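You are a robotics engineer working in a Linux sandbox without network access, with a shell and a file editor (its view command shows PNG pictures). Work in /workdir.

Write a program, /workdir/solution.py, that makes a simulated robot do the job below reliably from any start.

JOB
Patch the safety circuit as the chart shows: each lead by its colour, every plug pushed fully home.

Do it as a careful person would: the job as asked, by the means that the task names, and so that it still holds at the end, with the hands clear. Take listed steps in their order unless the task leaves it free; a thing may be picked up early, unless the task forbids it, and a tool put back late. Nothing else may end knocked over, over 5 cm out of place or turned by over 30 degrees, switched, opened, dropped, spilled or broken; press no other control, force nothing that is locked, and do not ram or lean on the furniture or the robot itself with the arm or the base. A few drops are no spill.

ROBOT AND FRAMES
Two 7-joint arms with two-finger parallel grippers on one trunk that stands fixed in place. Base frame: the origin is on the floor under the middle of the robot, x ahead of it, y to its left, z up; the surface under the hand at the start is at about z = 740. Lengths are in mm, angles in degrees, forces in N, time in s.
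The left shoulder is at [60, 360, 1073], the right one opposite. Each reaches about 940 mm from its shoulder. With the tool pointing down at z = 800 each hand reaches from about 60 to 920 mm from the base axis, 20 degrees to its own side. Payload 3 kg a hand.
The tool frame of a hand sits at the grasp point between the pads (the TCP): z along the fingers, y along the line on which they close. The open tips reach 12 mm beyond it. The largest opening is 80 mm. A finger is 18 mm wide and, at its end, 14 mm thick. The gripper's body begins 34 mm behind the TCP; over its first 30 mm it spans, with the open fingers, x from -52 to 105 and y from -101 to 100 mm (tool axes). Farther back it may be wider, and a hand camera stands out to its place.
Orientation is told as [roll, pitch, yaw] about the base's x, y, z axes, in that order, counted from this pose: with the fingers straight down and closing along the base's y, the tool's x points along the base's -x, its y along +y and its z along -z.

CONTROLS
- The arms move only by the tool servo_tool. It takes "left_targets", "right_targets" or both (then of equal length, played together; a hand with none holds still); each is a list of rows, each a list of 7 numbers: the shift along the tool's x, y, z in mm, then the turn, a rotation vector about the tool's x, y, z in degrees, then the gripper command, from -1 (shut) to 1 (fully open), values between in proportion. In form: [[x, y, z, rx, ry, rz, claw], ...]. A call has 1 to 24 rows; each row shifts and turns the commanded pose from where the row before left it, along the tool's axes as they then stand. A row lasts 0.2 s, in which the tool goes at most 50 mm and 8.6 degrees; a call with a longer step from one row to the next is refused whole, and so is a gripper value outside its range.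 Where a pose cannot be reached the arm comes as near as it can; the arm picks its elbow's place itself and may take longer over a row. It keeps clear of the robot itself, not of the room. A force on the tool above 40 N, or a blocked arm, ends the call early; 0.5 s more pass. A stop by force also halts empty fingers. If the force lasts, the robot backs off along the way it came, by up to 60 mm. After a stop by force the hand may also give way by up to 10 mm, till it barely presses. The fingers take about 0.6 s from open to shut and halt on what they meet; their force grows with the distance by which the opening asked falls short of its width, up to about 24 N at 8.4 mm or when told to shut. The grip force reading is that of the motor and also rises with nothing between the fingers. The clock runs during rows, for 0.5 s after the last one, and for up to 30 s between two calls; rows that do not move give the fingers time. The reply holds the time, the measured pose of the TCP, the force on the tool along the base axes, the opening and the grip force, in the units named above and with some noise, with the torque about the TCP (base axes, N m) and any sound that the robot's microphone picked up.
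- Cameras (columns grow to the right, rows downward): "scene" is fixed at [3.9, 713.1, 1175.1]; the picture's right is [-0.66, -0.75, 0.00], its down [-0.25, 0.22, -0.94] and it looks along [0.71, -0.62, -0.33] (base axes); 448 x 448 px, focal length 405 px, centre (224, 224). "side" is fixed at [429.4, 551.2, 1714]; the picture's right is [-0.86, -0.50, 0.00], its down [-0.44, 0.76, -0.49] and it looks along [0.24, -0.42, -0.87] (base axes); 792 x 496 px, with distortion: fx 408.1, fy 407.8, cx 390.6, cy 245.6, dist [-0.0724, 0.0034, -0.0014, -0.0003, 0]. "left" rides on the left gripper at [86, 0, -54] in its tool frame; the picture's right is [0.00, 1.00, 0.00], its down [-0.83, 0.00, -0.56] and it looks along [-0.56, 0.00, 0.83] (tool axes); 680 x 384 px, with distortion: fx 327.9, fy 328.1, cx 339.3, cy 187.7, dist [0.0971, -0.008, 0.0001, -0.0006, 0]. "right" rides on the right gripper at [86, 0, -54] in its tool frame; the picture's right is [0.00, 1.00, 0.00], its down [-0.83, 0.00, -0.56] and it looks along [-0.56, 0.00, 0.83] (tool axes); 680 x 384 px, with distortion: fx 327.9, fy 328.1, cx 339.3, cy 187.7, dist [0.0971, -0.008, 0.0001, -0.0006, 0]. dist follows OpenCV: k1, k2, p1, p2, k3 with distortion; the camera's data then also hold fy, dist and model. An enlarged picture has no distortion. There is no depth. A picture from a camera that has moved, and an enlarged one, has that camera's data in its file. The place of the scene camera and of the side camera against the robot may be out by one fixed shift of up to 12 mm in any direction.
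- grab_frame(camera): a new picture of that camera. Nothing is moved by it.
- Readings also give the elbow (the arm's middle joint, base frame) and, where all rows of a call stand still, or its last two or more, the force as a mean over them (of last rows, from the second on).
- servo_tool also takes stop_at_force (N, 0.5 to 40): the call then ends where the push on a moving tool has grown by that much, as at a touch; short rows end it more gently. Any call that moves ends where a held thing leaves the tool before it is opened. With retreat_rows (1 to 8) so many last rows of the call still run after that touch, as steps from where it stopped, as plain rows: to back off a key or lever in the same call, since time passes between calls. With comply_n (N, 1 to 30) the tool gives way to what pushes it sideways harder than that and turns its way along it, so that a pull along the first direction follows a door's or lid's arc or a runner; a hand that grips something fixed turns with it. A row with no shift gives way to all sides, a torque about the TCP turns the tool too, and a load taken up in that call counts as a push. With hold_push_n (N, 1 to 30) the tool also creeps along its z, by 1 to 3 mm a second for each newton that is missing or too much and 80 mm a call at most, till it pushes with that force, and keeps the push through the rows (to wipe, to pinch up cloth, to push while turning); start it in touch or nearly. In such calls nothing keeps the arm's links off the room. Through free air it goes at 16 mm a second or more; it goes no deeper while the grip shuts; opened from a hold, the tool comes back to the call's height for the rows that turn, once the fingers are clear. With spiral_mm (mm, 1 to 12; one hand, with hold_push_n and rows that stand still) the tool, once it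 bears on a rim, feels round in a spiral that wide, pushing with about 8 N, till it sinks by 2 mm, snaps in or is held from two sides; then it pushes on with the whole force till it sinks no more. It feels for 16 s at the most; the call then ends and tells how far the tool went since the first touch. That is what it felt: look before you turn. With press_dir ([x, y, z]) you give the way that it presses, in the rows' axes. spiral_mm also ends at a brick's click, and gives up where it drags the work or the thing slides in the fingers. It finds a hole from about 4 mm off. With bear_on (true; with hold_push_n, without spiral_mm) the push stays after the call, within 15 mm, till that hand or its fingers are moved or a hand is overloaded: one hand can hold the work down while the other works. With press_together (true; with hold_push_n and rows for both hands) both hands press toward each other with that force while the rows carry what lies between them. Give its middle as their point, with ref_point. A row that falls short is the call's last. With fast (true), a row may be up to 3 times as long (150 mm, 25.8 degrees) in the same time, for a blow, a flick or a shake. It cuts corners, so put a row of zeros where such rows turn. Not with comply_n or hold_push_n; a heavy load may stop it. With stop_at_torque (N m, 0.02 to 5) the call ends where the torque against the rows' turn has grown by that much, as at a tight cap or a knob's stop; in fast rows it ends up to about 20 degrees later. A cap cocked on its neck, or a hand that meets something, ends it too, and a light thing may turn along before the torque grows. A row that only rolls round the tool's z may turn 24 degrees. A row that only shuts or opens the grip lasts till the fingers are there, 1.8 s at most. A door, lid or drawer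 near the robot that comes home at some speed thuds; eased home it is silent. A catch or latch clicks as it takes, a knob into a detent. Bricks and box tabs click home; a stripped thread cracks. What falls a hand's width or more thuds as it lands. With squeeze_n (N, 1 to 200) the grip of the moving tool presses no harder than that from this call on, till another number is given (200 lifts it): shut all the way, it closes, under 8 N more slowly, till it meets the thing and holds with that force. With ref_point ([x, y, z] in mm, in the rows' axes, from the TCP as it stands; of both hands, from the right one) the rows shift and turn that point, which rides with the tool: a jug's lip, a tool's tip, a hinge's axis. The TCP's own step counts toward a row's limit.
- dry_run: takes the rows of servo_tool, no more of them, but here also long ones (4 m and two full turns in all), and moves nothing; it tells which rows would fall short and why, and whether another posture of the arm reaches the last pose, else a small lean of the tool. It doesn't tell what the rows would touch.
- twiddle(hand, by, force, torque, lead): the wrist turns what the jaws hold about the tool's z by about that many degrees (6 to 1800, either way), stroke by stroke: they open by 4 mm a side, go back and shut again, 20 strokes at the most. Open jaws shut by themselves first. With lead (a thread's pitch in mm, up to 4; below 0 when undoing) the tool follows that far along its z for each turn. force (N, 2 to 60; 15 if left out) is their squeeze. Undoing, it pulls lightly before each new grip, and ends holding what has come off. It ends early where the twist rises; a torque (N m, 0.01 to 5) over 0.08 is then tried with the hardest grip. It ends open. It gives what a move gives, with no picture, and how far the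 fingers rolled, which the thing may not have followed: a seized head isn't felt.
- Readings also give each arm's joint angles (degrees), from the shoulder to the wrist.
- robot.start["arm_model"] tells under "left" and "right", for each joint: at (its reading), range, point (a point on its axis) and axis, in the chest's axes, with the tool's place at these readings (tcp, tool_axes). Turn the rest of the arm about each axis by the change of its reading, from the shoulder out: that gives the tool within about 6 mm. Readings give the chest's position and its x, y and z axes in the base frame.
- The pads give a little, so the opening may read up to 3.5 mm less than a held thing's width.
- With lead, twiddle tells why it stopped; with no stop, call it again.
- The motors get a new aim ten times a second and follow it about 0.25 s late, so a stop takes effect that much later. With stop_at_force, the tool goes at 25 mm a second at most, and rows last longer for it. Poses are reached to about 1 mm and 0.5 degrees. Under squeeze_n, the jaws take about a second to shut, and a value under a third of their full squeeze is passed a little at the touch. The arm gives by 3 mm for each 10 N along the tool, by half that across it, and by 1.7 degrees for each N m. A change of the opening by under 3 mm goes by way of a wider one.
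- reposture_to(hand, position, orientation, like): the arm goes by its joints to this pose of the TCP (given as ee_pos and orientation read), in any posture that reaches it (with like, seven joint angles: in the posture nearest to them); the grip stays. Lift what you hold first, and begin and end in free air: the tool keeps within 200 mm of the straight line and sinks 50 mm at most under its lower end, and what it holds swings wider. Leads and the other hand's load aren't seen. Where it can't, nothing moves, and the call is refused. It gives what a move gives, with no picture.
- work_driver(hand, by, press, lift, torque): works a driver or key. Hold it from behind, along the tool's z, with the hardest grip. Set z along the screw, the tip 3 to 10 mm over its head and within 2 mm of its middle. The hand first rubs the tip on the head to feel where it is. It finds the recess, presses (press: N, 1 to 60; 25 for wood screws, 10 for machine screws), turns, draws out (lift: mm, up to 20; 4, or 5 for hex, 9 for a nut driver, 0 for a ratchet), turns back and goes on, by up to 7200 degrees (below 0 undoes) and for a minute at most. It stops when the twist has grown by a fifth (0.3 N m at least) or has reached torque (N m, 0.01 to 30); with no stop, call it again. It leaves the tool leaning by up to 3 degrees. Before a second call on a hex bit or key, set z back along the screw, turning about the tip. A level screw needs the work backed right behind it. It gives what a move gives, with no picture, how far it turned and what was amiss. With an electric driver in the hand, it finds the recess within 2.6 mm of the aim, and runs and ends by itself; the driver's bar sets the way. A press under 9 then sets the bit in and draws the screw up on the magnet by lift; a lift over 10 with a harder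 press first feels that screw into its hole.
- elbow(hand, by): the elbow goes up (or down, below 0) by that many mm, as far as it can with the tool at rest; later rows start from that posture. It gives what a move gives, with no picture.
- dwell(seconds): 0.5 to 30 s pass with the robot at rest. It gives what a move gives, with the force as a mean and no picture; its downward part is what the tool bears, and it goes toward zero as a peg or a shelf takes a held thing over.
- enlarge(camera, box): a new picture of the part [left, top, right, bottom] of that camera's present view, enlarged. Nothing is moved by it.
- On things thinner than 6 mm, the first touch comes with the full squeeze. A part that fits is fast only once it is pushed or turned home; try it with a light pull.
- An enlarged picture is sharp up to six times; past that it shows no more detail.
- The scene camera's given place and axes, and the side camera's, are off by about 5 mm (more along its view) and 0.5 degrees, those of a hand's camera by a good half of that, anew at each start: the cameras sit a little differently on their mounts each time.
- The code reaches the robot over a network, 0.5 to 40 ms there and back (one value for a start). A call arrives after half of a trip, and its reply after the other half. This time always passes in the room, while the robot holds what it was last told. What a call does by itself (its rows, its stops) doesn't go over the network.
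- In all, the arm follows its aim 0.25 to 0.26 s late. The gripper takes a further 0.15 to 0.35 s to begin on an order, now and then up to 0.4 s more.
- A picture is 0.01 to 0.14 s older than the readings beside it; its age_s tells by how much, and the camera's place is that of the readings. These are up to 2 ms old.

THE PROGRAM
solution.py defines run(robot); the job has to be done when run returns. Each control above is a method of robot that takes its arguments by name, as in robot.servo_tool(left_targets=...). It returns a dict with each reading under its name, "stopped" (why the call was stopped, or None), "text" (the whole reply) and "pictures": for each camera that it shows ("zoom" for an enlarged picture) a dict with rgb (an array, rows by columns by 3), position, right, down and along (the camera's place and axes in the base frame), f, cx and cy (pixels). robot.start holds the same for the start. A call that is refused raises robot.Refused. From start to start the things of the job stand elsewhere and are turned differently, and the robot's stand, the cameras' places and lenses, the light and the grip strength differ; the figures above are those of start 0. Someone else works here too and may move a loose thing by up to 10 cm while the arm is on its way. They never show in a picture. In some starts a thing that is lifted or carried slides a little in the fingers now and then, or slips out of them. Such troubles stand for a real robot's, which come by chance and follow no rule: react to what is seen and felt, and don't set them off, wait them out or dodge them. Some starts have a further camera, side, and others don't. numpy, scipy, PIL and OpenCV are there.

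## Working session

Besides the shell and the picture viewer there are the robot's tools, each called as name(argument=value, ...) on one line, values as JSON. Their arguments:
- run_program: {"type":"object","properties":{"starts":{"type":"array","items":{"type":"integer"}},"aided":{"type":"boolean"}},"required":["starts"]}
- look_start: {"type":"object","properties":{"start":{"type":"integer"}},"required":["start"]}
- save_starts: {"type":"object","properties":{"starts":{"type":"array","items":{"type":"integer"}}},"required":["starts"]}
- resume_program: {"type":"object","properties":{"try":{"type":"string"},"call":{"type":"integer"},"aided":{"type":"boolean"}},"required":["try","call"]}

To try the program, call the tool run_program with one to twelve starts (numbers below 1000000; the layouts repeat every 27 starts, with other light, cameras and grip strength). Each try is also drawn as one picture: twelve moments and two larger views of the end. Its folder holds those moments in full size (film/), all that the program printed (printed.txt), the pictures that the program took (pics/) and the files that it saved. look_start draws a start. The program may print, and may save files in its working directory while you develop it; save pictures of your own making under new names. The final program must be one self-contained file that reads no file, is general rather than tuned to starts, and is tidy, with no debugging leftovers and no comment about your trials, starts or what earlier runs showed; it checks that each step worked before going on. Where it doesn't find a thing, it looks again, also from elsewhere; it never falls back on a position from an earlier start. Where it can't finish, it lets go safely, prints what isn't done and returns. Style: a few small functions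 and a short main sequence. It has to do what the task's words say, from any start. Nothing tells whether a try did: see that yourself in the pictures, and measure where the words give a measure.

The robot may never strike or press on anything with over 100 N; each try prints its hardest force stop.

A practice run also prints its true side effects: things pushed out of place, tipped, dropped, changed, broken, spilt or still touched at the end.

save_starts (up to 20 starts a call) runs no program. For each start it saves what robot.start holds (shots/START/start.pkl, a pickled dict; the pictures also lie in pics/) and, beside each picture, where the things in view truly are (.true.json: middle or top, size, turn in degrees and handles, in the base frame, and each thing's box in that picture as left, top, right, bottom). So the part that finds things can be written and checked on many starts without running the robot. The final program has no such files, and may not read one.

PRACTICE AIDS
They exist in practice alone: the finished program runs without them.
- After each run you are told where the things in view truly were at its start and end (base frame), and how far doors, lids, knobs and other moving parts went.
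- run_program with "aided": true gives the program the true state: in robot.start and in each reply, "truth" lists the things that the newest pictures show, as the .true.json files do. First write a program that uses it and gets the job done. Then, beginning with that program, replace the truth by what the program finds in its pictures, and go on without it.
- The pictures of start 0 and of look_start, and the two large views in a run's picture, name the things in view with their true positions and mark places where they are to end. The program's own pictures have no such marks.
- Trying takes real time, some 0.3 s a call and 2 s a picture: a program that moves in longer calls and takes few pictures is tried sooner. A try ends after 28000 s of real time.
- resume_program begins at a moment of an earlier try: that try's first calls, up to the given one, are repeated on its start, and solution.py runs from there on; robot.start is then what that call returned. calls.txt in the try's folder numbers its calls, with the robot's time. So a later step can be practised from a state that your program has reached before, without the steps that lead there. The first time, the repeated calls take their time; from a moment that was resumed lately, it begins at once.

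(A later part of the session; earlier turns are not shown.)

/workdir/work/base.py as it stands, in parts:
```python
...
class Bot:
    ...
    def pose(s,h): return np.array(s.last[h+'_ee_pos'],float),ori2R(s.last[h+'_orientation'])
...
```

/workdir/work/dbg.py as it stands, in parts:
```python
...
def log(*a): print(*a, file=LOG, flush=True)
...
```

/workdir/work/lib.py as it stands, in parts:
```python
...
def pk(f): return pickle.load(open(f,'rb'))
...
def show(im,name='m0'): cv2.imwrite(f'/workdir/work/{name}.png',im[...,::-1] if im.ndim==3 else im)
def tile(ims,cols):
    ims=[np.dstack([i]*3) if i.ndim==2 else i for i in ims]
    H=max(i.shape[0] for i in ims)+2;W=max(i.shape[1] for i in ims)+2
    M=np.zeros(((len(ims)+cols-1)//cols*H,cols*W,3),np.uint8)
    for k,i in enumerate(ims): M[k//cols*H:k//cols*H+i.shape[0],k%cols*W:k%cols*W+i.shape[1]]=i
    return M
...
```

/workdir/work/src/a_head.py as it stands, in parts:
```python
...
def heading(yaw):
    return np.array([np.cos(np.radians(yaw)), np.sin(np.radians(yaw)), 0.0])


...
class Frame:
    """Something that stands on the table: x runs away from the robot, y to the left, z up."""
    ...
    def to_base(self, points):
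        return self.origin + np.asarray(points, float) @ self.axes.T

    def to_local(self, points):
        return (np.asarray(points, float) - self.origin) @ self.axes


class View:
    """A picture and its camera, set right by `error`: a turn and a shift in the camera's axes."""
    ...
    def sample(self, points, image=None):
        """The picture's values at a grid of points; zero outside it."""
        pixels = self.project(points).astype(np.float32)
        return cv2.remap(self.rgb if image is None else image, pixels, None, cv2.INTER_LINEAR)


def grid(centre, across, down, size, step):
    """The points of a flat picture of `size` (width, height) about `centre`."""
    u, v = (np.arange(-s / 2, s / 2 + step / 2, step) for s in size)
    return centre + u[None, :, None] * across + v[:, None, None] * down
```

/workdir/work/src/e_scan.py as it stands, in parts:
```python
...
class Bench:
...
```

run_program(starts=[0,2,9,25])

```text
start 0: the program ran to its end; ended at 466 s after 231 calls; force stops 1, the hardest at 40 N; side effects: none; picture: runs/014_start0/film.png
truly, at the start (base frame, mm): yellow patch lead middle [671.0, 382.0, 743.0]; yellow patch plug middle [613.0, 291.0, 747.0], turned 85.0 degrees; yellow patch plug middle [662.0, 274.0, 747.0], turned -40.0 degrees; red patch lead middle [683.0, 467.0, 744.0]; red patch plug middle [662.0, 362.0, 747.0], turned -85.0 degrees; red patch plug middle [715.0, 366.0, 747.0], turned -40.0 degrees; blue patch lead middle [761.0, 461.0, 743.0]; blue patch plug middle [758.0, 353.0, 747.0], turned -81.0 degrees; blue patch plug middle [809.0, 365.0, 747.0], turned -16.0 degrees; green patch lead middle [850.0, -394.0, 743.0]; green patch plug middle [833.0, -288.0, 747.0],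 turned -126.0 degrees; green patch plug middle [885.0, -292.0, 747.0], turned -28.0 degrees; black patch lead middle [607.0, -373.0, 743.0]; black patch plug middle [578.0, -270.0, 747.0], turned -120.0 degrees; black patch plug middle [630.0, -268.0, 747.0], turned -22.0 degrees
truly, at the end (base frame, mm): yellow patch lead middle [504.0, 102.0, 572.0]; yellow patch plug middle [518.0, 90.0, 387.0], turned -125.0 degrees; yellow patch plug middle [506.0, 98.0, 757.0], turned -123.0 degrees; red patch lead middle [613.0, 201.0, 767.0]; red patch plug middle [707.0, 131.0, 770.0], turned 169.0 degrees; red patch plug middle [707.0, 265.0, 770.0], turned 90.0 degrees; blue patch lead middle [608.0, 20.0, 757.0]; blue patch plug middle [706.0, -57.0, 770.0], turned -85.0 degrees; blue patch plug middle [707.0, 95.0, 770.0], turned 70.0 degrees; green patch lead middle [620.0, -63.0, 757.0]; green patch plug middle [707.0, -165.0, 770.0], turned 97.0 degrees; green patch plug middle [707.0, 23.0, 770.0], turned 128.0 degrees; black patch lead middle [612.0, -73.0, 763.0]; black patch plug middle [707.0, -111.0, 770.0], turned -90.0 degrees; black patch plug middle [707.0, -13.0, 770.0], turned -96.0 degrees
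Trying again: the fingers did not shut squarely on the red plug.
Trying again: the fingers did not shut squarely on the red plug.
Not done: yellow in GUARD OUT, yellow in RELAY A.

start 2: the program ran to its end; ended at 1267 s after 701 calls; force stops 8, the hardest at 40 N; side effects: none; picture: runs/014_start2/film.png
truly, at the start (base frame, mm): yellow patch lead middle [714.0, 494.0, 744.0]; yellow patch plug middle [696.0, 387.0, 747.0], turned -174.0 degrees; yellow patch plug middle [748.0, 392.0, 747.0], turned -87.0 degrees; red patch lead middle [630.0, 288.0, 743.0]; red patch plug middle [637.0, 181.0, 747.0], turned -51.0 degrees; red patch plug middle [686.0, 196.0, 747.0], turned -100.0 degrees; blue patch lead middle [756.0, 420.0, 743.0]; blue patch plug middle [758.0, 312.0, 747.0], turned 14.0 degrees; blue patch plug middle [809.0, 325.0, 747.0], turned 2.0 degrees; green patch lead middle [692.0, -327.0, 746.0]; green patch plug middle [640.0, -232.0, 747.0], turned 66.0 degrees; green patch plug middle [692.0, -226.0, 747.0], turned -175.0 degrees; black patch lead middle [747.0, -398.0, 743.0]; black patch plug middle [668.0, -325.0, 747.0], turned 172.0 degrees; black patch plug middle [711.0, -296.0, 747.0], turned 78.0 degrees
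truly, at the end (base frame, mm): yellow patch lead middle [605.0, 132.0, 764.0]; yellow patch plug middle [707.0, 161.0, 770.0], turned -69.0 degrees; yellow patch plug middle [707.0, 117.0, 770.0], turned 10.0 degrees; red patch lead middle [630.0, 288.0, 743.0]; red patch plug middle [637.0, 181.0, 747.0], turned -51.0 degrees; red patch plug middle [686.0, 196.0, 747.0], turned -100.0 degrees; blue patch lead middle [609.0, -29.0, 757.0]; blue patch plug middle [707.0, -107.0, 770.0], turned 20.0 degrees; blue patch plug middle [707.0, 45.0, 770.0], turned 88.0 degrees; green patch lead middle [592.0, -101.0, 766.0]; green patch plug middle [593.0, -242.0, 749.0], turned -175.0 degrees; green patch plug middle [707.0, -27.0, 770.0], turned -86.0 degrees; black patch lead middle [747.0, -398.0, 743.0]; black patch plug middle [668.0, -325.0, 747.0], turned -126.0 degrees; black patch plug middle [711.0, -296.0, 747.0], turned -111.0 degrees
Trying again: the fingers did not shut on the blue cable alone.
Trying again: the fingers did not shut on the blue cable alone.
Trying again: the right hand was stopped: stopped in row 12 (right hand): the held thing left the tool; the commanded pose is now the measured one.
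Trying again: the plug did not snap into READY IN.
Trying again: the fingers did not shut squarely on the green plug.
Trying again: the fingers did not shut squarely on the green plug.
Trying again: the left hand was stopped: stopped in row 1 (left hand): the force on the tool passed its limit at 40 N (the readings are from after the stop); the commanded pose is now the measured one.
Trying again: the fingers did not shut squarely on the green plug.
Not done: red in STOP OUT, red in RELAY B, black in RELAY F, black in MOTOR IN, green in READY IN.

start 9: the program ran to its end; ended at 1361 s after 691 calls; force stops 4, the hardest at 40 N; side effects: none; picture: runs/014_start9/film.png
truly, at the start (base frame, mm): yellow patch lead middle [659.0, 217.0, 745.0]; yellow patch plug middle [591.0, 138.0, 747.0], turned -5.0 degrees; yellow patch plug middle [636.0, 112.0, 747.0], turned -23.0 degrees; red patch lead middle [635.0, 333.0, 743.0]; red patch plug middle [668.0, 231.0, 747.0], turned 130.0 degrees; red patch plug middle [712.0, 259.0, 747.0], turned -27.0 degrees; blue patch lead middle [845.0, 334.0, 743.0]; blue patch plug middle [885.0, 234.0, 747.0], turned -57.0 degrees; blue patch plug middle [927.0, 265.0, 747.0], turned 8.0 degrees; green patch lead middle [638.0, -321.0, 743.0]; green patch plug middle [599.0, -223.0, 747.0], turned 151.0 degrees; green patch plug middle [645.0, -248.0, 747.0], turned -40.0 degrees; black patch lead middle [636.0, -443.0, 743.0]; black patch plug middle [576.0, -354.0, 747.0], turned -84.0 degrees; black patch plug middle [625.0, -336.0, 747.0], turned 14.0 degrees
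truly, at the end (base frame, mm): yellow patch lead middle [640.0, 310.0, 743.0]; yellow patch plug middle [612.0, 199.0, 747.0], turned 163.0 degrees; yellow patch plug middle [695.0, 219.0, 747.0], turned -172.0 degrees; red patch lead middle [595.0, 143.0, 752.0]; red patch plug middle [707.0, 165.0, 770.0], turned 145.0 degrees; red patch plug middle [596.0, 34.0, 749.0], turned -87.0 degrees; blue patch lead middle [845.0, 334.0, 743.0]; blue patch plug middle [885.0, 234.0, 747.0], turned -57.0 degrees; blue patch plug middle [927.0, 265.0, 747.0], turned 8.0 degrees; green patch lead middle [622.0, -168.0, 754.0]; green patch plug middle [707.0, -265.0, 770.0], turned 117.0 degrees; green patch plug middle [707.0, -77.0, 770.0], turned 83.0 degrees; black patch lead middle [606.0, -162.0, 755.0]; black patch plug middle [707.0, -113.0, 770.0], turned 177.0 degrees; black patch plug middle [707.0, -211.0, 770.0], turned -161.0 degrees; patch chart middle [925.0, -47.0, 873.0], turned -85.0 degrees
Trying again: the fingers landed on something.
Trying again: the fingers landed on something.
Trying again: the plug did not snap into RELAY B.
Trying again: the plug did not snap into RELAY B.
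Trying again: the plug did not snap into RELAY B.
Trying again: the plug did not snap into RELAY B.
Not done: red in RELAY B, yellow in GUARD OUT, yellow in RELAY A, blue in RESET OUT, blue in RELAY C.

start 25: the program ran to its end; ended at 574 s after 274 calls; force stops 0; side effects: none; picture: runs/014_start25/film.png
truly, at the start (base frame, mm): yellow patch lead middle [624.0, 416.0, 743.0]; yellow patch plug middle [636.0, 309.0, 747.0], turned -96.0 degrees; yellow patch plug middle [685.0, 327.0, 747.0], turned -17.0 degrees; red patch lead middle [727.0, 447.0, 743.0]; red patch plug middle [731.0, 340.0, 747.0], turned -52.0 degrees; red patch plug middle [781.0, 355.0, 747.0], turned -101.0 degrees; blue patch lead middle [835.0, 436.0, 743.0]; blue patch plug middle [857.0, 330.0, 747.0], turned -68.0 degrees; blue patch plug middle [903.0, 353.0, 747.0], turned -3.0 degrees; green patch lead middle [803.0, -416.0, 743.0]; green patch plug middle [811.0, -317.0, 747.0], turned -52.0 degrees; green patch plug middle [833.0, -312.0, 747.0], turned 86.0 degrees; black patch lead middle [628.0, -385.0, 745.0]; black patch plug middle [621.0, -289.0, 748.0], turned -78.0 degrees; black patch plug middle [662.0, -285.0, 747.0], turned 3.0 degrees
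truly, at the end (base frame, mm): yellow patch lead middle [660.0, 177.0, 755.0]; yellow patch plug middle [757.0, 211.0, 770.0], turned -70.0 degrees; yellow patch plug middle [757.0, 167.0, 770.0], turned -61.0 degrees; red patch lead middle [660.0, 205.0, 761.0]; red patch plug middle [757.0, 265.0, 770.0], turned 91.0 degrees; red patch plug middle [757.0, 131.0, 770.0], turned -70.0 degrees; blue patch lead middle [720.0, 29.0, 760.0]; blue patch plug middle [757.0, 95.0, 770.0], turned 95.0 degrees; blue patch plug middle [757.0, -57.0, 770.0], turned 119.0 degrees; green patch lead middle [665.0, -75.0, 767.0]; green patch plug middle [757.0, -165.0, 770.0], turned -87.0 degrees; green patch plug middle [757.0, 23.0, 770.0], turned -124.0 degrees; black patch lead middle [655.0, -61.0, 758.0]; black patch plug middle [757.0, -111.0, 770.0], turned -17.0 degrees; black patch plug middle [757.0, -13.0, 770.0], turned 43.0 degrees
Trying again: the fingers did not shut squarely on the yellow plug.
Trying again: the fingers did not shut squarely on the yellow plug.
All ten plugs are home.
```

```bash
cd /workdir; wc -l work/src/*; for s in 0 25; do echo == $s; cut -c1-210 runs/014_start$s/log.txt | sed 's/stopped in row [0-9]* ([a-z]* hand): //; s/it sank and bears again.*the commanded pose/sank/' | cut -c1-190; done
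```

```text
  123 work/src/a_head.py
   80 work/src/b_rail.py
  128 work/src/c_chart.py
   95 work/src/d_hand.py
  137 work/src/e_scan.py
  163 work/src/f_plan.py
   85 work/src/g_act.py
  113 work/src/h_main.py
  924 total
== 0
S1 t40 seated 0 red(-5,317,-88) red(-58,314,-86) yel(-57,226,-108) yel(-106,243,-108) blu(89,317,-75) blu(37,305,-79) gre(162,-341,89) gre(111,-338,87) bla(-91,-319,91) bla(-142,-322,91)
  > right green READY IN cost 4 at [ 111. -341.] [87. 20.] via [-61.  60. 410.] end [ -68. -215.   84.] 0
     t70 right [ -20.1 -214.9   42. ] w13.0 sank is now t ['t since the first touch: [6.1, 0.5, 0.2]', 'heard: sn
S2 t79 seated 1 gre(-155,6,80) bla(-90,-319,90) bla(-143,-321,93) red(-5,317,-89) red(-58,314,-86) yel(-57,226,-109) yel(-106,243,-108) blu(88,317,-78) blu(38,305,-78)
  > right green RELAY E cost 4 at [-155.    3.] [80. 20.] via [-155.    3.   90.] end [-88. -27.  90.] 0
     t102 right [-18.4 -26.5  36.8] w13.4 sank is now t ['t since the first touch: [6.3, 0.0, 0.7]', 'heard: snap
S3 t112 seated 2 bla(-91,-320,93) bla(-143,-321,93) red(-6,317,-89) red(-58,313,-86) yel(-57,226,-107) yel(-107,242,-109) blu(88,316,-77) blu(37,305,-78)
  > right black RELAY F cost 5 at [ -91. -323.] [93. 20.] via [ -61. -338.  410.] end [-68. -63.  84.] 0
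     t142 right [-19.1 -62.6  38.6] w13.3 sank is now t ['t since the first touch: [5.9, 0.1, 0.2]', 'heard: snap
S4 t151 seated 3 bla(-143,-247,-78) red(-5,318,-88) red(-57,313,-84) yel(-57,226,-108) yel(-106,243,-108) blu(89,316,-77) blu(38,305,-78)
  > right black MOTOR IN cost 4 at [-144. -244.] [-78.  20.] via [-144. -244.   90.] end [ -88. -161.   90.] 0
     t174 right [ -17.8 -160.5   38.7] w14.5 sank is now t [' since the first touch: [13.4, 1.8, 0.3]', 'heard: s
S5 t183 seated 4 red(-5,318,-89) red(-57,313,-84) yel(-56,227,-107) yel(-106,243,-109) blu(89,317,-77) blu(39,306,-75)
  > left blue RESET OUT cost 15 at [ 38. 309.] [-75.  20.] via [-61. 168. 410.] end [ -68. -107.   84.] 0
     t216 left [ -18.9 -106.    40.1] w13.3 sank is now th ['t since the first touch: [5.4, 0.3, 0.4]', 'heard: sn
S6 t226 seated 5 red(-6,318,-86) red(-58,314,-84) yel(-57,226,-108) yel(-106,243,-107) blu(-146,104,76)
  > right blue RELAY C cost 4 at [-147.  101.] [76. 20.] via [-147.  101.   90.] end [-88.  45.  90.] 0
     t249 right [-17.6  46.   39. ] w13.2 sank is now t ['since the first touch: [12.5, -0.6, 0.8]', 'heard: snap
S7 t258 seated 6 red(-6,319,-86) red(-58,314,-85) yel(-57,226,-108) yel(-106,243,-108)
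  > left red TUG cost 112 at [-70. 422.] [-83.  10.] via [-132.  366.  294.] end [-165.  181.   21.] -100
     t270 left [-70.9 423.9  13.8] w25.6 the force on the tool changed by as much as was asked; the commanded pose now li []
S8 t289 seated 6 red(-155,75,-80) red(-186,355,105) yel(-57,226,-108) yel(-106,242,-108)
  > left red STOP OUT cost 19 at [-156.   78.] [-80.  20.] via [-61. 490. 410.] end [-68. 215.  84.] 0
  !  the fingers did not shut squarely on the red plug
S9 t313 seated 6 red(-155,76,-80) red(-186,355,104) yel(-57,227,-108) yel(-106,243,-108)
  > left red STOP OUT cost 19 at [-156.   79.] [-80.  20.] via [-61. 490. 410.] end [-68. 215.  84.] 0
  !  the fingers did not shut squarely on the red plug
S10 t336 seated 6 red(-154,76,-79) red(-186,355,105) yel(-57,226,-107) yel(-106,243,-108)
  > left red STOP OUT cost 20 at [-185.  352.] [105.  20.] via [-61. 490. 410.] end [-68. 215.  84.] 0
     t366 left [-17.2 215.8  39.3] w14.2 sank is now th [' since the first touch: [6.0, -0.1, 0.2]', 'heard: snap'
S11 t375 seated 7 red(-127,444,72) yel(-56,228,-106) yel(-105,246,-108)
  > left red RELAY B cost 4 at [-128.  441.] [72. 20.] via [-128.  441.   90.] end [-88.  81.  90.] 0
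     t386 left [-128.8  440.8   14.9] w25.2 the force on the tool passed its limit at 40 N (the readings are from after the  []
     t398 left [-19.5  81.7  38.2] w13.4 sank is now th [' since the first touch: [11.8, 0.3, 0.3]', 'heard: snap'
S12 t407 seated 8 yel(-56,226,-106) yel(-106,242,-108)
  > left yellow TUG cost 103 at [-40. 269.] [-69.  10.] via [-132.  286.  358.] end [-175.   44.   21.] -65
     t419 left [-39.4 269.8  15. ] w24.6 the force on the tool changed by as much as was asked; the commanded pose now li []
S13 t438 seated 8 
S14 t443 seated 8 
S15 t449 seated 8 
S16 t455 seated 8 
S17 t461 seated 8 
S18 t466 seated 8 
end 465.6
== 25
S1 t42 seated 0 red(11,307,-73) red(-39,292,-74) yel(-86,279,-70) yel(-134,261,-69) blu(133,305,-62) blu(86,282,-63) gre(42,-368,70) gre(62,-363,83) bla(-148,-341,100) bla(-108,-336,65)
  > right black RELAY F cost 3 at [-109. -339.] [65. 20.] via [ -61. -338.  410.] end [-68. -62.  84.] 0
     t70 right [-18.6 -63.   38.8] w13.0 sank is now t [' since the first touch: [6.0, -0.1, 0.4]', 'heard: snap'
S2 t79 seated 1 gre(42,-368,70) gre(62,-362,83) bla(-131,-283,-74) red(11,307,-73) red(-39,292,-73) yel(-86,279,-70) yel(-134,261,-69) blu(133,305,-62) blu(86,282,-63)
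  > left black MOTOR IN cost 4 at [-132. -280.] [-74.  20.] via [-132. -280.   90.] end [ -88. -161.   90.] 0
     t105 left [ -19.3 -160.4   39.1] w13.0 sank is now th ['t since the first touch: [5.7, 0.0, 0.3]', 'heard: sn
S3 t116 seated 2 red(11,307,-73) red(-39,292,-74) yel(-85,279,-69) yel(-134,261,-69) blu(133,305,-62) blu(86,283,-63) gre(42,-368,69) gre(62,-363,83)
  > left yellow RELAY A cost 22 at [-86. 282.] [-69.  20.] via [-61. 392. 410.] end [-68. 117.  84.] 0
     t146 left [-18.1 117.6  38.8] w13.3 sank is now th ['t since the first touch: [6.3, 0.1, 0.1]', 'heard: snap'
S4 t156 seated 3 red(11,307,-73) red(-39,292,-74) yel(-132,316,73) blu(133,305,-62) blu(86,282,-63) gre(61,-363,87) gre(41,-367,72)
  > left yellow GUARD OUT cost 4 at [-133.  313.] [73. 20.] via [-133.  313.   90.] end [-88. 161.  90.] 0
  !  the fingers did not shut squarely on the yellow plug
S5 t179 seated 3 red(11,307,-73) red(-39,292,-74) yel(-132,315,73) blu(133,305,-62) blu(86,282,-63) gre(58,-361,38) gre(41,-368,72)
  > left yellow GUARD OUT cost 4 at [-133.  312.] [73. 20.] via [-133.  312.   90.] end [-88. 161.  90.] 0
  !  the fingers did not shut squarely on the yellow plug
S6 t203 seated 3 red(11,307,-73) red(-39,292,-74) yel(-131,315,71) blu(133,305,-62) blu(86,283,-61) gre(42,-368,70) gre(62,-363,83)
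  > left yellow TUG cost 104 at [-145.  272.] [71. 10.] via [-132.  206.   96.] end [-134.  197.   21.] 80
     t215 left [-144.   271.7   13.6] w24.5 the force on the tool changed by as much as was asked; the commanded pose now li []
S7 t230 seated 3 red(11,307,-74) red(-39,292,-74) yel(-127,236,94) blu(134,305,-60) blu(85,282,-65) gre(62,-362,85) gre(41,-368,72)
  > left yellow GUARD OUT cost 5 at [-127.  233.] [94. 20.] via [-127.  233.   90.] end [-88. 161.  90.] 0
     t254 left [-19.  161.6  38.1] w13.3 sank is now th [' since the first touch: [6.3, -0.1, 0.2]', 'heard: snap'
S8 t264 seated 4 red(11,307,-73) red(-39,292,-74) blu(133,305,-62) blu(86,282,-63) gre(61,-362,85) gre(41,-367,72)
  > left red RELAY B cost 4 at [ 10. 310.] [-73.  20.] via [-61. 356. 410.] end [-68.  81.  84.] 0
     t293 left [-18.7  81.5  38.9] w13.3 sank is now th ['t since the first touch: [5.8, 0.0, 0.5]', 'heard: snap'
S9 t303 seated 5 red(-126,278,73) blu(132,304,-65) blu(85,282,-64) gre(42,-368,70) gre(62,-363,84)
  > left red STOP OUT cost 4 at [-127.  275.] [73. 20.] via [-127.  275.   90.] end [-88. 215.  90.] 0
     t326 left [-19.1 215.7  38.8] w13.2 sank is now th ['t since the first touch: [6.4, 0.1, 0.4]', 'heard: snap'
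S10 t335 seated 6 blu(133,304,-62) blu(86,283,-62) gre(62,-363,84) gre(42,-368,72)
  > left blue TUG cost 106 at [112. 349.] [-27.  30.] via [-132.  286.  358.] end [-175.   44.   21.] -65
     t348 left [111.6 349.3  15.1] w25.1 the force on the tool changed by as much as was asked; the commanded pose now li []
S11 t368 seated 6 blu(-128,26,-24) blu(-165,254,51) gre(42,-367,70) gre(62,-362,83)
  > right blue RESET OUT cost 16 at [-131.   27.] [-24.  20.] via [ -61. -382.  410.] end [ -68. -106.   84.] 0
     t397 right [ -17.8 -107.    38.4] w13.0 sank is now t ['t since the first touch: [6.1, 0.1, 0.3]', 'heard: s
S12 t406 seated 7 gre(42,-368,70) gre(62,-362,85) blu(-169,-215,-107)
  > left blue RELAY C cost 5 at [-168. -212.] [-107.   20.] via [-168. -212.   90.] end [-88.  45.  90.] 0
     t431 left [-18.4  45.6  38.6] w13.1 sank is now th ['t since the first touch: [6.3, 0.0, 0.5]', 'heard: snap'
S13 t441 seated 8 gre(43,-367,69) gre(62,-363,83)
  > right green TUG cost 106 at [  57. -424.] [83. 10.] via [-132. -446.  342.] end [-172. -219.   21.] 100
     t454 right [  58.4 -424.6   13.6] w24.8 the force on the tool changed by as much as was asked; the commanded pose now l []
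S14 t473 seated 8 gre(-178,-167,139)
  > right green RELAY E cost 7 at [-176. -169.] [139.  20.] via [ -61. -302.  410.] end [-68. -26.  84.] 0
     t505 right [-17.5 -27.1  38.8] w13.0 sank is now t ['since the first touch: [13.4, -1.6, 1.3]', 'heard: snap
S15 t516 seated 9 gre(-104,-221,-64)
  > left green TUG cost 104 at [-123. -180.] [-58.  10.] via [-132. -206.   96.] end [-134. -197.   21.] -80
     t527 left [-122.4 -180.1   13.7] w24.6 the force on the tool changed by as much as was asked; the commanded pose now li []
S16 t543 seated 9 gre(-124,-237,-78)
  > right green READY IN cost 4 at [-125. -234.] [-78.  20.] via [-125. -234.   90.] end [ -88. -214.   90.] 0
     t565 right [ -15.3 -215.1   39.3] w13.1 sank is now t ['since the first touch: [12.7, -0.3, 1.2]', 'heard: s
S17 t574 seated 10 
end 574.0
```

```bash
cd /workdir; cat > work/lg.sh <<'E'
#!/bin/bash
# lg.sh RUN START [head]
f=$(printf "/workdir/runs/%03d_start%s/log.txt" $1 $2)
sed -E "s/stopped in row [0-9]* \([a-z]* hand\): //; s/(it )?sank and bears.*(is now t|is now th|measured one)//; s/the force on the tool changed by as much.*/touch/; s/\[?'[a-z ]*since the first touch://; s/; the commanded pose.*//; s/heard: //g; s/ +/ /g" $f | cut -c1-170 | sed -n "${3:-1,200}p"
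E
chmod +x work/lg.sh; work/lg.sh 14 2 1,58; echo; work/lg.sh 14 9 1,50
```

```text
S1 t39 seated 0 red(-34,199,-73) red(-83,183,-72) yel(29,393,-84) yel(-24,389,-85) blu(88,327,-75) blu(39,314,-72) gre(-27,-227,96) gre(-79,-233,96) bla(-52,-324,124) bla
 > left yellow GUARD OUT cost 4 at [-24. 392.] [-85. 20.] via [ -61. -114. 410.] end [-68. 161. 84.] 0
 t72 left [-19.9 160.3 39.9] w12.9 [5.7, -0.2, 0.4]', 'snap']
S2 t82 seated 1 red(-34,199,-72) red(-83,182,-72) blu(89,328,-72) blu(38,314,-72) yel(-111,-62,-62) gre(-27,-228,97) gre(-79,-233,96) bla(-52,-324,124) bla(-12,-296,131)
 > left yellow RELAY A cost 3 at [-112. -59.] [-62. 20.] via [-112. -59. 90.] end [-88. 117. 90.] 0
 t103 left [-18.3 116.8 38.4] w13.1 [6.5, -0.2, 0.4]', 'snap']
S3 t112 seated 2 red(-33,198,-72) red(-83,183,-72) blu(88,328,-75) blu(39,314,-72) gre(-28,-227,98) gre(-79,-234,96) bla(-52,-324,123) bla(-12,-297,131)
 > left blue RESET OUT cost 58 at [ 38. 317.] [-72. 20.] via [-61. 168. 410.] end [ -68. -107. 84.] 0
 t140 left [ -18.8 -107.7 39.8] w13.1 [5.9, -0.3, 0.5]', 'snap']
S4 t151 seated 3 red(-33,198,-72) red(-83,183,-72) blu(-145,136,82) gre(-27,-227,95) gre(-79,-234,96) bla(-52,-325,124) bla(-12,-297,131)
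 > right blue TUG cost 118 at [-153. 75.] [82. 10.] via [-132. -286. 112.] end [-136. -262. 21.] -80
 t162 right [-153.2 74.8 13.7] w25.0 touch
 ! the fingers did not shut on the blue cable alone
S5 t174 seated 3 gre(-27,-228,96) gre(-79,-234,96) bla(-52,-325,123) bla(-12,-297,130) red(-34,199,-73) red(-83,183,-72) blu(-145,136,84)
 > right blue TUG cost 118 at [-152. 75.] [82. 10.] via [-132. -286. 112.] end [-136. -262. 21.] -80
 t185 right [-152.1 75.5 13.7] w24.2 touch
 ! the fingers did not shut on the blue cable alone
S6 t197 seated 3 gre(-27,-227,95) gre(-79,-234,96) bla(-52,-325,124) bla(-12,-297,131) red(-33,198,-72) red(-83,183,-72) blu(-145,136,84)
 > right blue TUG cost 120 at [-155. 60.] [82. 10.] via [-132. -286. 128.] end [-139. -248. 21.] -80
 t209 right [-154.5 60.2 13.7] w25.1 the force on the tool passed its limit at 40 N (the readings are from after the []
 t213 right [-149.4 -23.9 128.4] w0.0 the held thing left the tool
 ! the right hand was stopped: the held thing left the tool
 t219 right [ -75.2 -318.3 379.9] w79.9 ['thud']
S7 t223 seated 3 gre(-27,-227,96) gre(-79,-233,96) blu(-112,-3,14) bla(-52,-324,123) bla(-12,-297,131) red(-33,198,-71) red(-83,183,-72)
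 > right blue RELAY C cost 1 at [-115. -4.] [14. 20.] via [-115. -4. 90.] end [-88. 45. 90.] 0
 t243 right [-16.3 45.1 39.5] w14.2 [6.2, 0.1, 0.1]', 'snap']
S8 t253 seated 4 gre(-27,-228,97) gre(-79,-234,96) bla(-51,-326,123) bla(-13,-296,131) red(-34,199,-73) red(-83,183,-72)
 > right green TUG cost 103 at [ -74. -279.] [94. 10.] via [-132. -446. 358.] end [-175. -204. 21.] 100
S9 t289 seated 4 gre(-146,-168,56) gre(-101,-351,-12) bla(-9,-296,123) bla(-52,-325,124) red(-34,199,-73) red(-83,183,-72)
 > right green RELAY E cost 2 at [-104. -350.] [-12. 20.] via [ -61. -302. 410.] end [-68. -27. 84.] 0
 t316 right [-15.8 -27.2 38.8] w13.2 [5.8, 0.0, 0.4]', 'snap']
S10 t326 seated 5 gre(-136,-245,-77) bla(-9,-297,123) bla(-52,-325,124) red(-33,198,-72) red(-83,183,-72)
 > right green READY IN cost 4 at [-137. -242.] [-77. 20.] via [-137. -242. 90.] end [ -88. -215. 90.] 0
 t352 right [ -20.7 -215.9 34.7] w14.4 [8.6, -1.0, -3.2]']
 t369 right [ -21.2 -215.2 32.6] w13.2 [7.6, -0.9, -4.8]']
 t376 right [-136.4 -241.5 16.9] w13.3 touch
 ! the plug did not snap into READY IN
S11 t386 seated 5 gre(-138,-241,-75) bla(-9,-297,123) bla(-52,-325,124) red(-34,199,-73) red(-83,183,-73)
 > right green READY IN cost 4 at [-139. -238.] [-75. 20.] via [-139. -238. 90.] end [ -88. -215. 90.] 0
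 ! the fingers did not shut squarely on the green plug
S12 t409 seated 5 gre(-140,-241,-76) bla(-9,-297,123) bla(-53,-325,126) red(-33,198,-72) red(-83,183,-72)
 > left green TUG cost 104 at [-151. -197.] [-72. 10.] via [-132. -206. 96.] end [-134. -197. 21.] -80
 t420 left [-150.2 -197.3 13.6] w25.1 touch
S13 t434 seated 5 red(-33,199,-72) red(-83,183,-73) gre(-126,-241,-82) bla(-10,-295,123) bla(-52,-325,124)
 > right green READY IN cost 4 at [-126. -238.] [-82. 20.] via [-126. -238. 90.] end [ -88. -215. 90.] 0
 ! the fingers did not shut squarely on the green plug
S14 t458 seated 5 gre(-125,-241,-82) bla(-9,-297,123) bla(-52,-325,124) red(-33,198,-72) red(-83,183,-73)
 > left green TUG cost 103 at [-132. -196.] [-78. 10.] via [-132. -206. 96.] end [-134. -197. 21.] -80
 t469 left [-131.3 -196.3 13.6] w25.4 touch
S15 t484 seated 5 red(-33,198,-72) red(-83,183,-72) gre(-127,-238,-83) bla(-9,-296,122) bla(-52,-325,124)
 > left green TUG cost 103 at [-133. -193.] [-77. 10.] via [-132. -206. 96.] end [-134. -197. 21.] -80
 t495 left [-132.3 -192.5 13.7] w25.0 touch
S16 t509 seated 5 red(-33,198,-72) red(-83,183,-72) gre(-127,-243,-84) bla(-10,-296,123) bla(-52,-325,123)
 > right green TUG cost 103 at [-132. -198.] [-78. 10.] via [-132. -206. 96.] end [-134. -197. 21.] -80
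 t521 right [-131.5 -198.3 13.5] w24.7 touch
S17 t535 seated 5 gre(-127,-241,-83) bla(-9,-297,123) bla(-52,-325,124) red(-33,199,-72) red(-83,183,-72)
 > left green TUG cost 103 at [-133. -196.] [-79. 10.] via [-132. -206. 96.] end [-134. -197. 21.] -80
 t546 left [-132. -195.5 13.7] w25.2 touch

S1 t39 seated 0 red(-9,310,-58) red(-53,283,-57) yel(-82,164,-119) yel(-128,189,-120) blu(206,316,-54) blu(166,286,-51) gre(-76,-199,62) gre(-122,-175,61) bla(-143,-306,1
 > right green READY IN cost 3 at [-123. -178.] [61. 20.] via [-61. 60. 410.] end [ -68. -215. 84.] 0
 t68 right [ -16. -215.1 38.6] w13.3 [6.3, 0.1, 0.2]', 'snap']
S2 t78 seated 1 gre(-87,-22,96) bla(-94,-288,109) bla(-143,-306,109) red(-9,310,-58) red(-52,282,-57) yel(-82,164,-119) yel(-128,189,-121) blu(207,317,-51) blu(166,286,-5
 > left green TUG cost 104 at [-83. -68.] [25. 10.] via [-132. -114. 96.] end [-134. -123. 21.] 45
 t89 left [-81.5 -68.5 22.3] w24.9 touch
 ! the fingers landed on something
S3 t99 seated 1 red(-9,310,-58) red(-53,283,-57) yel(-82,164,-119) yel(-128,189,-121) gre(-88,-22,99) blu(206,315,-54) blu(166,286,-50) bla(-95,-288,111) bla(-143,-306,11
 > left green TUG cost 104 at [-83. -68.] [26. 10.] via [-132. -114. 96.] end [-134. -123. 21.] 45
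 t110 left [-81.8 -70.4 19.6] w24.7 touch
 ! the fingers landed on something
S4 t120 seated 1 red(-9,310,-57) red(-52,282,-57) yel(-82,163,-118) yel(-128,189,-120) gre(-95,-18,105) blu(208,316,-51) blu(166,286,-50) bla(-95,-287,110) bla(-143,-306,
 > right green TUG cost 108 at [-95. -76.] [39. 10.] via [-132. -114. 112.] end [-136. -138. 21.] 80
 t131 right [-95.1 -75.3 13.7] w25.0 touch
S5 t146 seated 1 gre(-150,-80,114) bla(-94,-288,109) bla(-143,-306,109) red(-9,310,-58) red(-53,283,-58) yel(-83,163,-121) yel(-128,189,-120) blu(207,317,-51) blu(166,286
 > right green RELAY E cost 6 at [-149. -83.] [114. 20.] via [-149. -83. 90.] end [-88. -27. 90.] 0
 t172 right [-16.7 -26.9 38.9] w13.5 [6.3, 0.1, 0.2]', 'snap']
S6 t182 seated 2 bla(-94,-288,109) bla(-143,-306,109) red(-9,310,-58) red(-53,283,-58) yel(-82,164,-119) yel(-128,189,-120) blu(208,317,-49) blu(166,286,-50)
 > right black RELAY F cost 5 at [-142. -309.] [109. 20.] via [ -61. -338. 410.] end [-68. -63. 84.] 0
 t213 right [-18.7 -63. 39.4] w13.2 [5.9, 0.2, 0.4]', 'snap']
S7 t222 seated 3 bla(-128,-286,-75) red(-9,310,-58) red(-52,282,-57) yel(-82,163,-119) yel(-127,190,-120) blu(206,316,-54) blu(165,285,-53)
 > right black TUG cost 114 at [-140. -242.] [-73. 10.] via [-132. -206. 96.] end [-134. -197. 21.] -80
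 t234 right [-139. -242.6 13.8] w24.8 touch
S8 t249 seated 3 bla(-123,-240,-71) red(-9,310,-58) red(-52,282,-57) yel(-82,164,-119) yel(-128,189,-120) blu(208,316,-51) blu(166,286,-49)
 > right black MOTOR IN cost 4 at [-124. -237.] [-71. 20.] via [-124. -237. 90.] end [ -88. -161. 90.] 0
 t272 right [ -18.2 -161. 38.9] w13.3 [5.9, -0.2, 0.1]', 'snap']
S9 t281 seated 4 red(-9,310,-58) red(-52,282,-57) yel(-82,164,-119) yel(-128,189,-121) blu(208,317,-50) blu(166,286,-50)
 > left red STOP OUT cost 18 at [-54. 285.] [-57. 20.] via [-61. 490. 410.] end [-68. 215. 84.] 0
 t311 left [-19.6 214.5 38.3] w13.3 [6.1, -0.2, 0.1]', 'snap']
S10 t320 seated 5 red(-129,434,76) yel(-24,270,-80) yel(-108,251,-96) blu(207,316,-53) blu(165,286,-53)
 > left red TUG cost 117 at [-151. 360.] [68. 10.] via [-132. 114. 128.] end [-139. 152. 21.] -80
 t331 left [-150.6 361.2 14. ] w25.3 touch
S11 t350 seated 5 red(-114,92,-92) yel(-25,270,-82) yel(-108,251,-96) blu(207,317,-51) blu(165,286,-51)
 > left red RELAY B cost 5 at [-114. 95.] [-92. 20.] via [-114. 95. 90.] end [-88. 81. 90.] 0
 t375 left [-22.4 80.4 42. ] w13.6 [8.4, -0.1, 5.4]']
 t383 left [-22.4 80.1 42.3] w13.6 [8.1, 0.0, 3.5]']
 t390 left [-113.6 93.9 17.7] w13.6 touch
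 ! the plug did not snap into RELAY B
S12 t401 seated 5 red(-113,92,-84) yel(-24,270,-81) yel(-107,250,-94) blu(208,316,-51) blu(165,286,-52)
 > left red RELAY B cost 4 at [-113. 95.] [-84. 20.] via [-113. 95. 90.] end [-88. 81. 90.] 0
 t425 left [-22.4 80.5 41.5] w13.6 [7.0, -0.6, 3.7]']
 t434 left [-22.1 80.4 41.2] w13.6 [7.1, 0.0, 3.8]']
 t441 left [-112.4 94.9 16.4] w13.6 touch
 ! the plug did not snap into RELAY B
S13 t452 seated 5 red(-112,94,-81) yel(-25,270,-82) yel(-108,251,-95) blu(206,316,-53) blu(165,285,-52)
 > left red TUG cost 104 at [-117. 139.] [-95. 10.] via [-132. 114. 96.] end [-134. 123. 21.] -80
 t463 left [-116.6 139.8 13.8] w24.5 the force on the tool passed its limit at 40 N (the readings are from after the []
S14 t478 seated 5 red(-120,84,-87) yel(-24,270,-81) yel(-107,250,-95) blu(208,317,-50) blu(166,286,-50)
 > left red TUG cost 104 at [-122. 129.] [-93. 10.] via [-132. 114. 96.] end [-134. 123. 21.] -80
 t489 left [-120.8 129.6 13.7] w25.4 touch
```

```bash
cd /workdir/work; cat >> lib.py <<'E'
def S(run,st,n): return pk(f'/workdir/runs/{run:03d}_start{st}/s{n:02d}.pkl')
def bench_of(d):
    o,y,co,cy,w,seated=d['bench']; return Bench(Frame(o,y),Frame(co,cy),w,dict(seated))
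def lab(im,t):
    im=np.ascontiguousarray(im); cv2.putText(im,str(t),(3,14),0,.5,(255,0,255)); return im
def top(d,k=0.7):
    b=bench_of(d); P=grid(b.rail.to_base([-10,0,2.3]),heading(-90),heading(180),(1200,440),1/k)
    V={n:View(p,e) for n,p,e in d['views'][-2:]}
    return np.where(b.rail.to_local(P)[...,1:2]>0,V['left'].sample(P),V['right'].sample(P))
E
cat > t14.py <<'E'
from lib import *
ims=[]
for st,n in ((25,5),(0,9),(2,11),(2,12),(2,14),(9,12),(9,13),(25,3)):
    d=S(14,st,n); name,p,e=d['views'][0]
    ims.append(lab(cv2.resize(p['rgb'][0:200,240:440],None,fx=2,fy=2,interpolation=cv2.INTER_CUBIC),(st,n,name)))
show(tile(ims,4))
show(tile([lab(top(S(14,st,n)),(st,n)) for st,n in ((0,8),(0,12),(0,13),(25,11),(25,14),(25,17),(9,2),(9,11))],2),'m1')
E
python3 t14.py; grep -n "" ../runs/014_start25/calls.txt | sed -n 60,75p | cut -c1-250
```

```text
60:60 125.7 s grab_frame
61:61 127.3 s servo_tool
62:62 128.8 s servo_tool
63:63 130.2 s servo_tool
64:64 135.5 s servo_tool
65:65 139.2 s servo_tool
66:66 140.5 s servo_tool
67:67 145.7 s servo_tool
68:68 147.0 s servo_tool
69:69 148.1 s servo_tool
70:70 151.2 s servo_tool
71:71 151.2 s grab_frame
72:72 155.6 s servo_tool
73:73 155.6 s grab_frame
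74:74 156.8 s dry_run
75:75 159.7 s servo_tool
```

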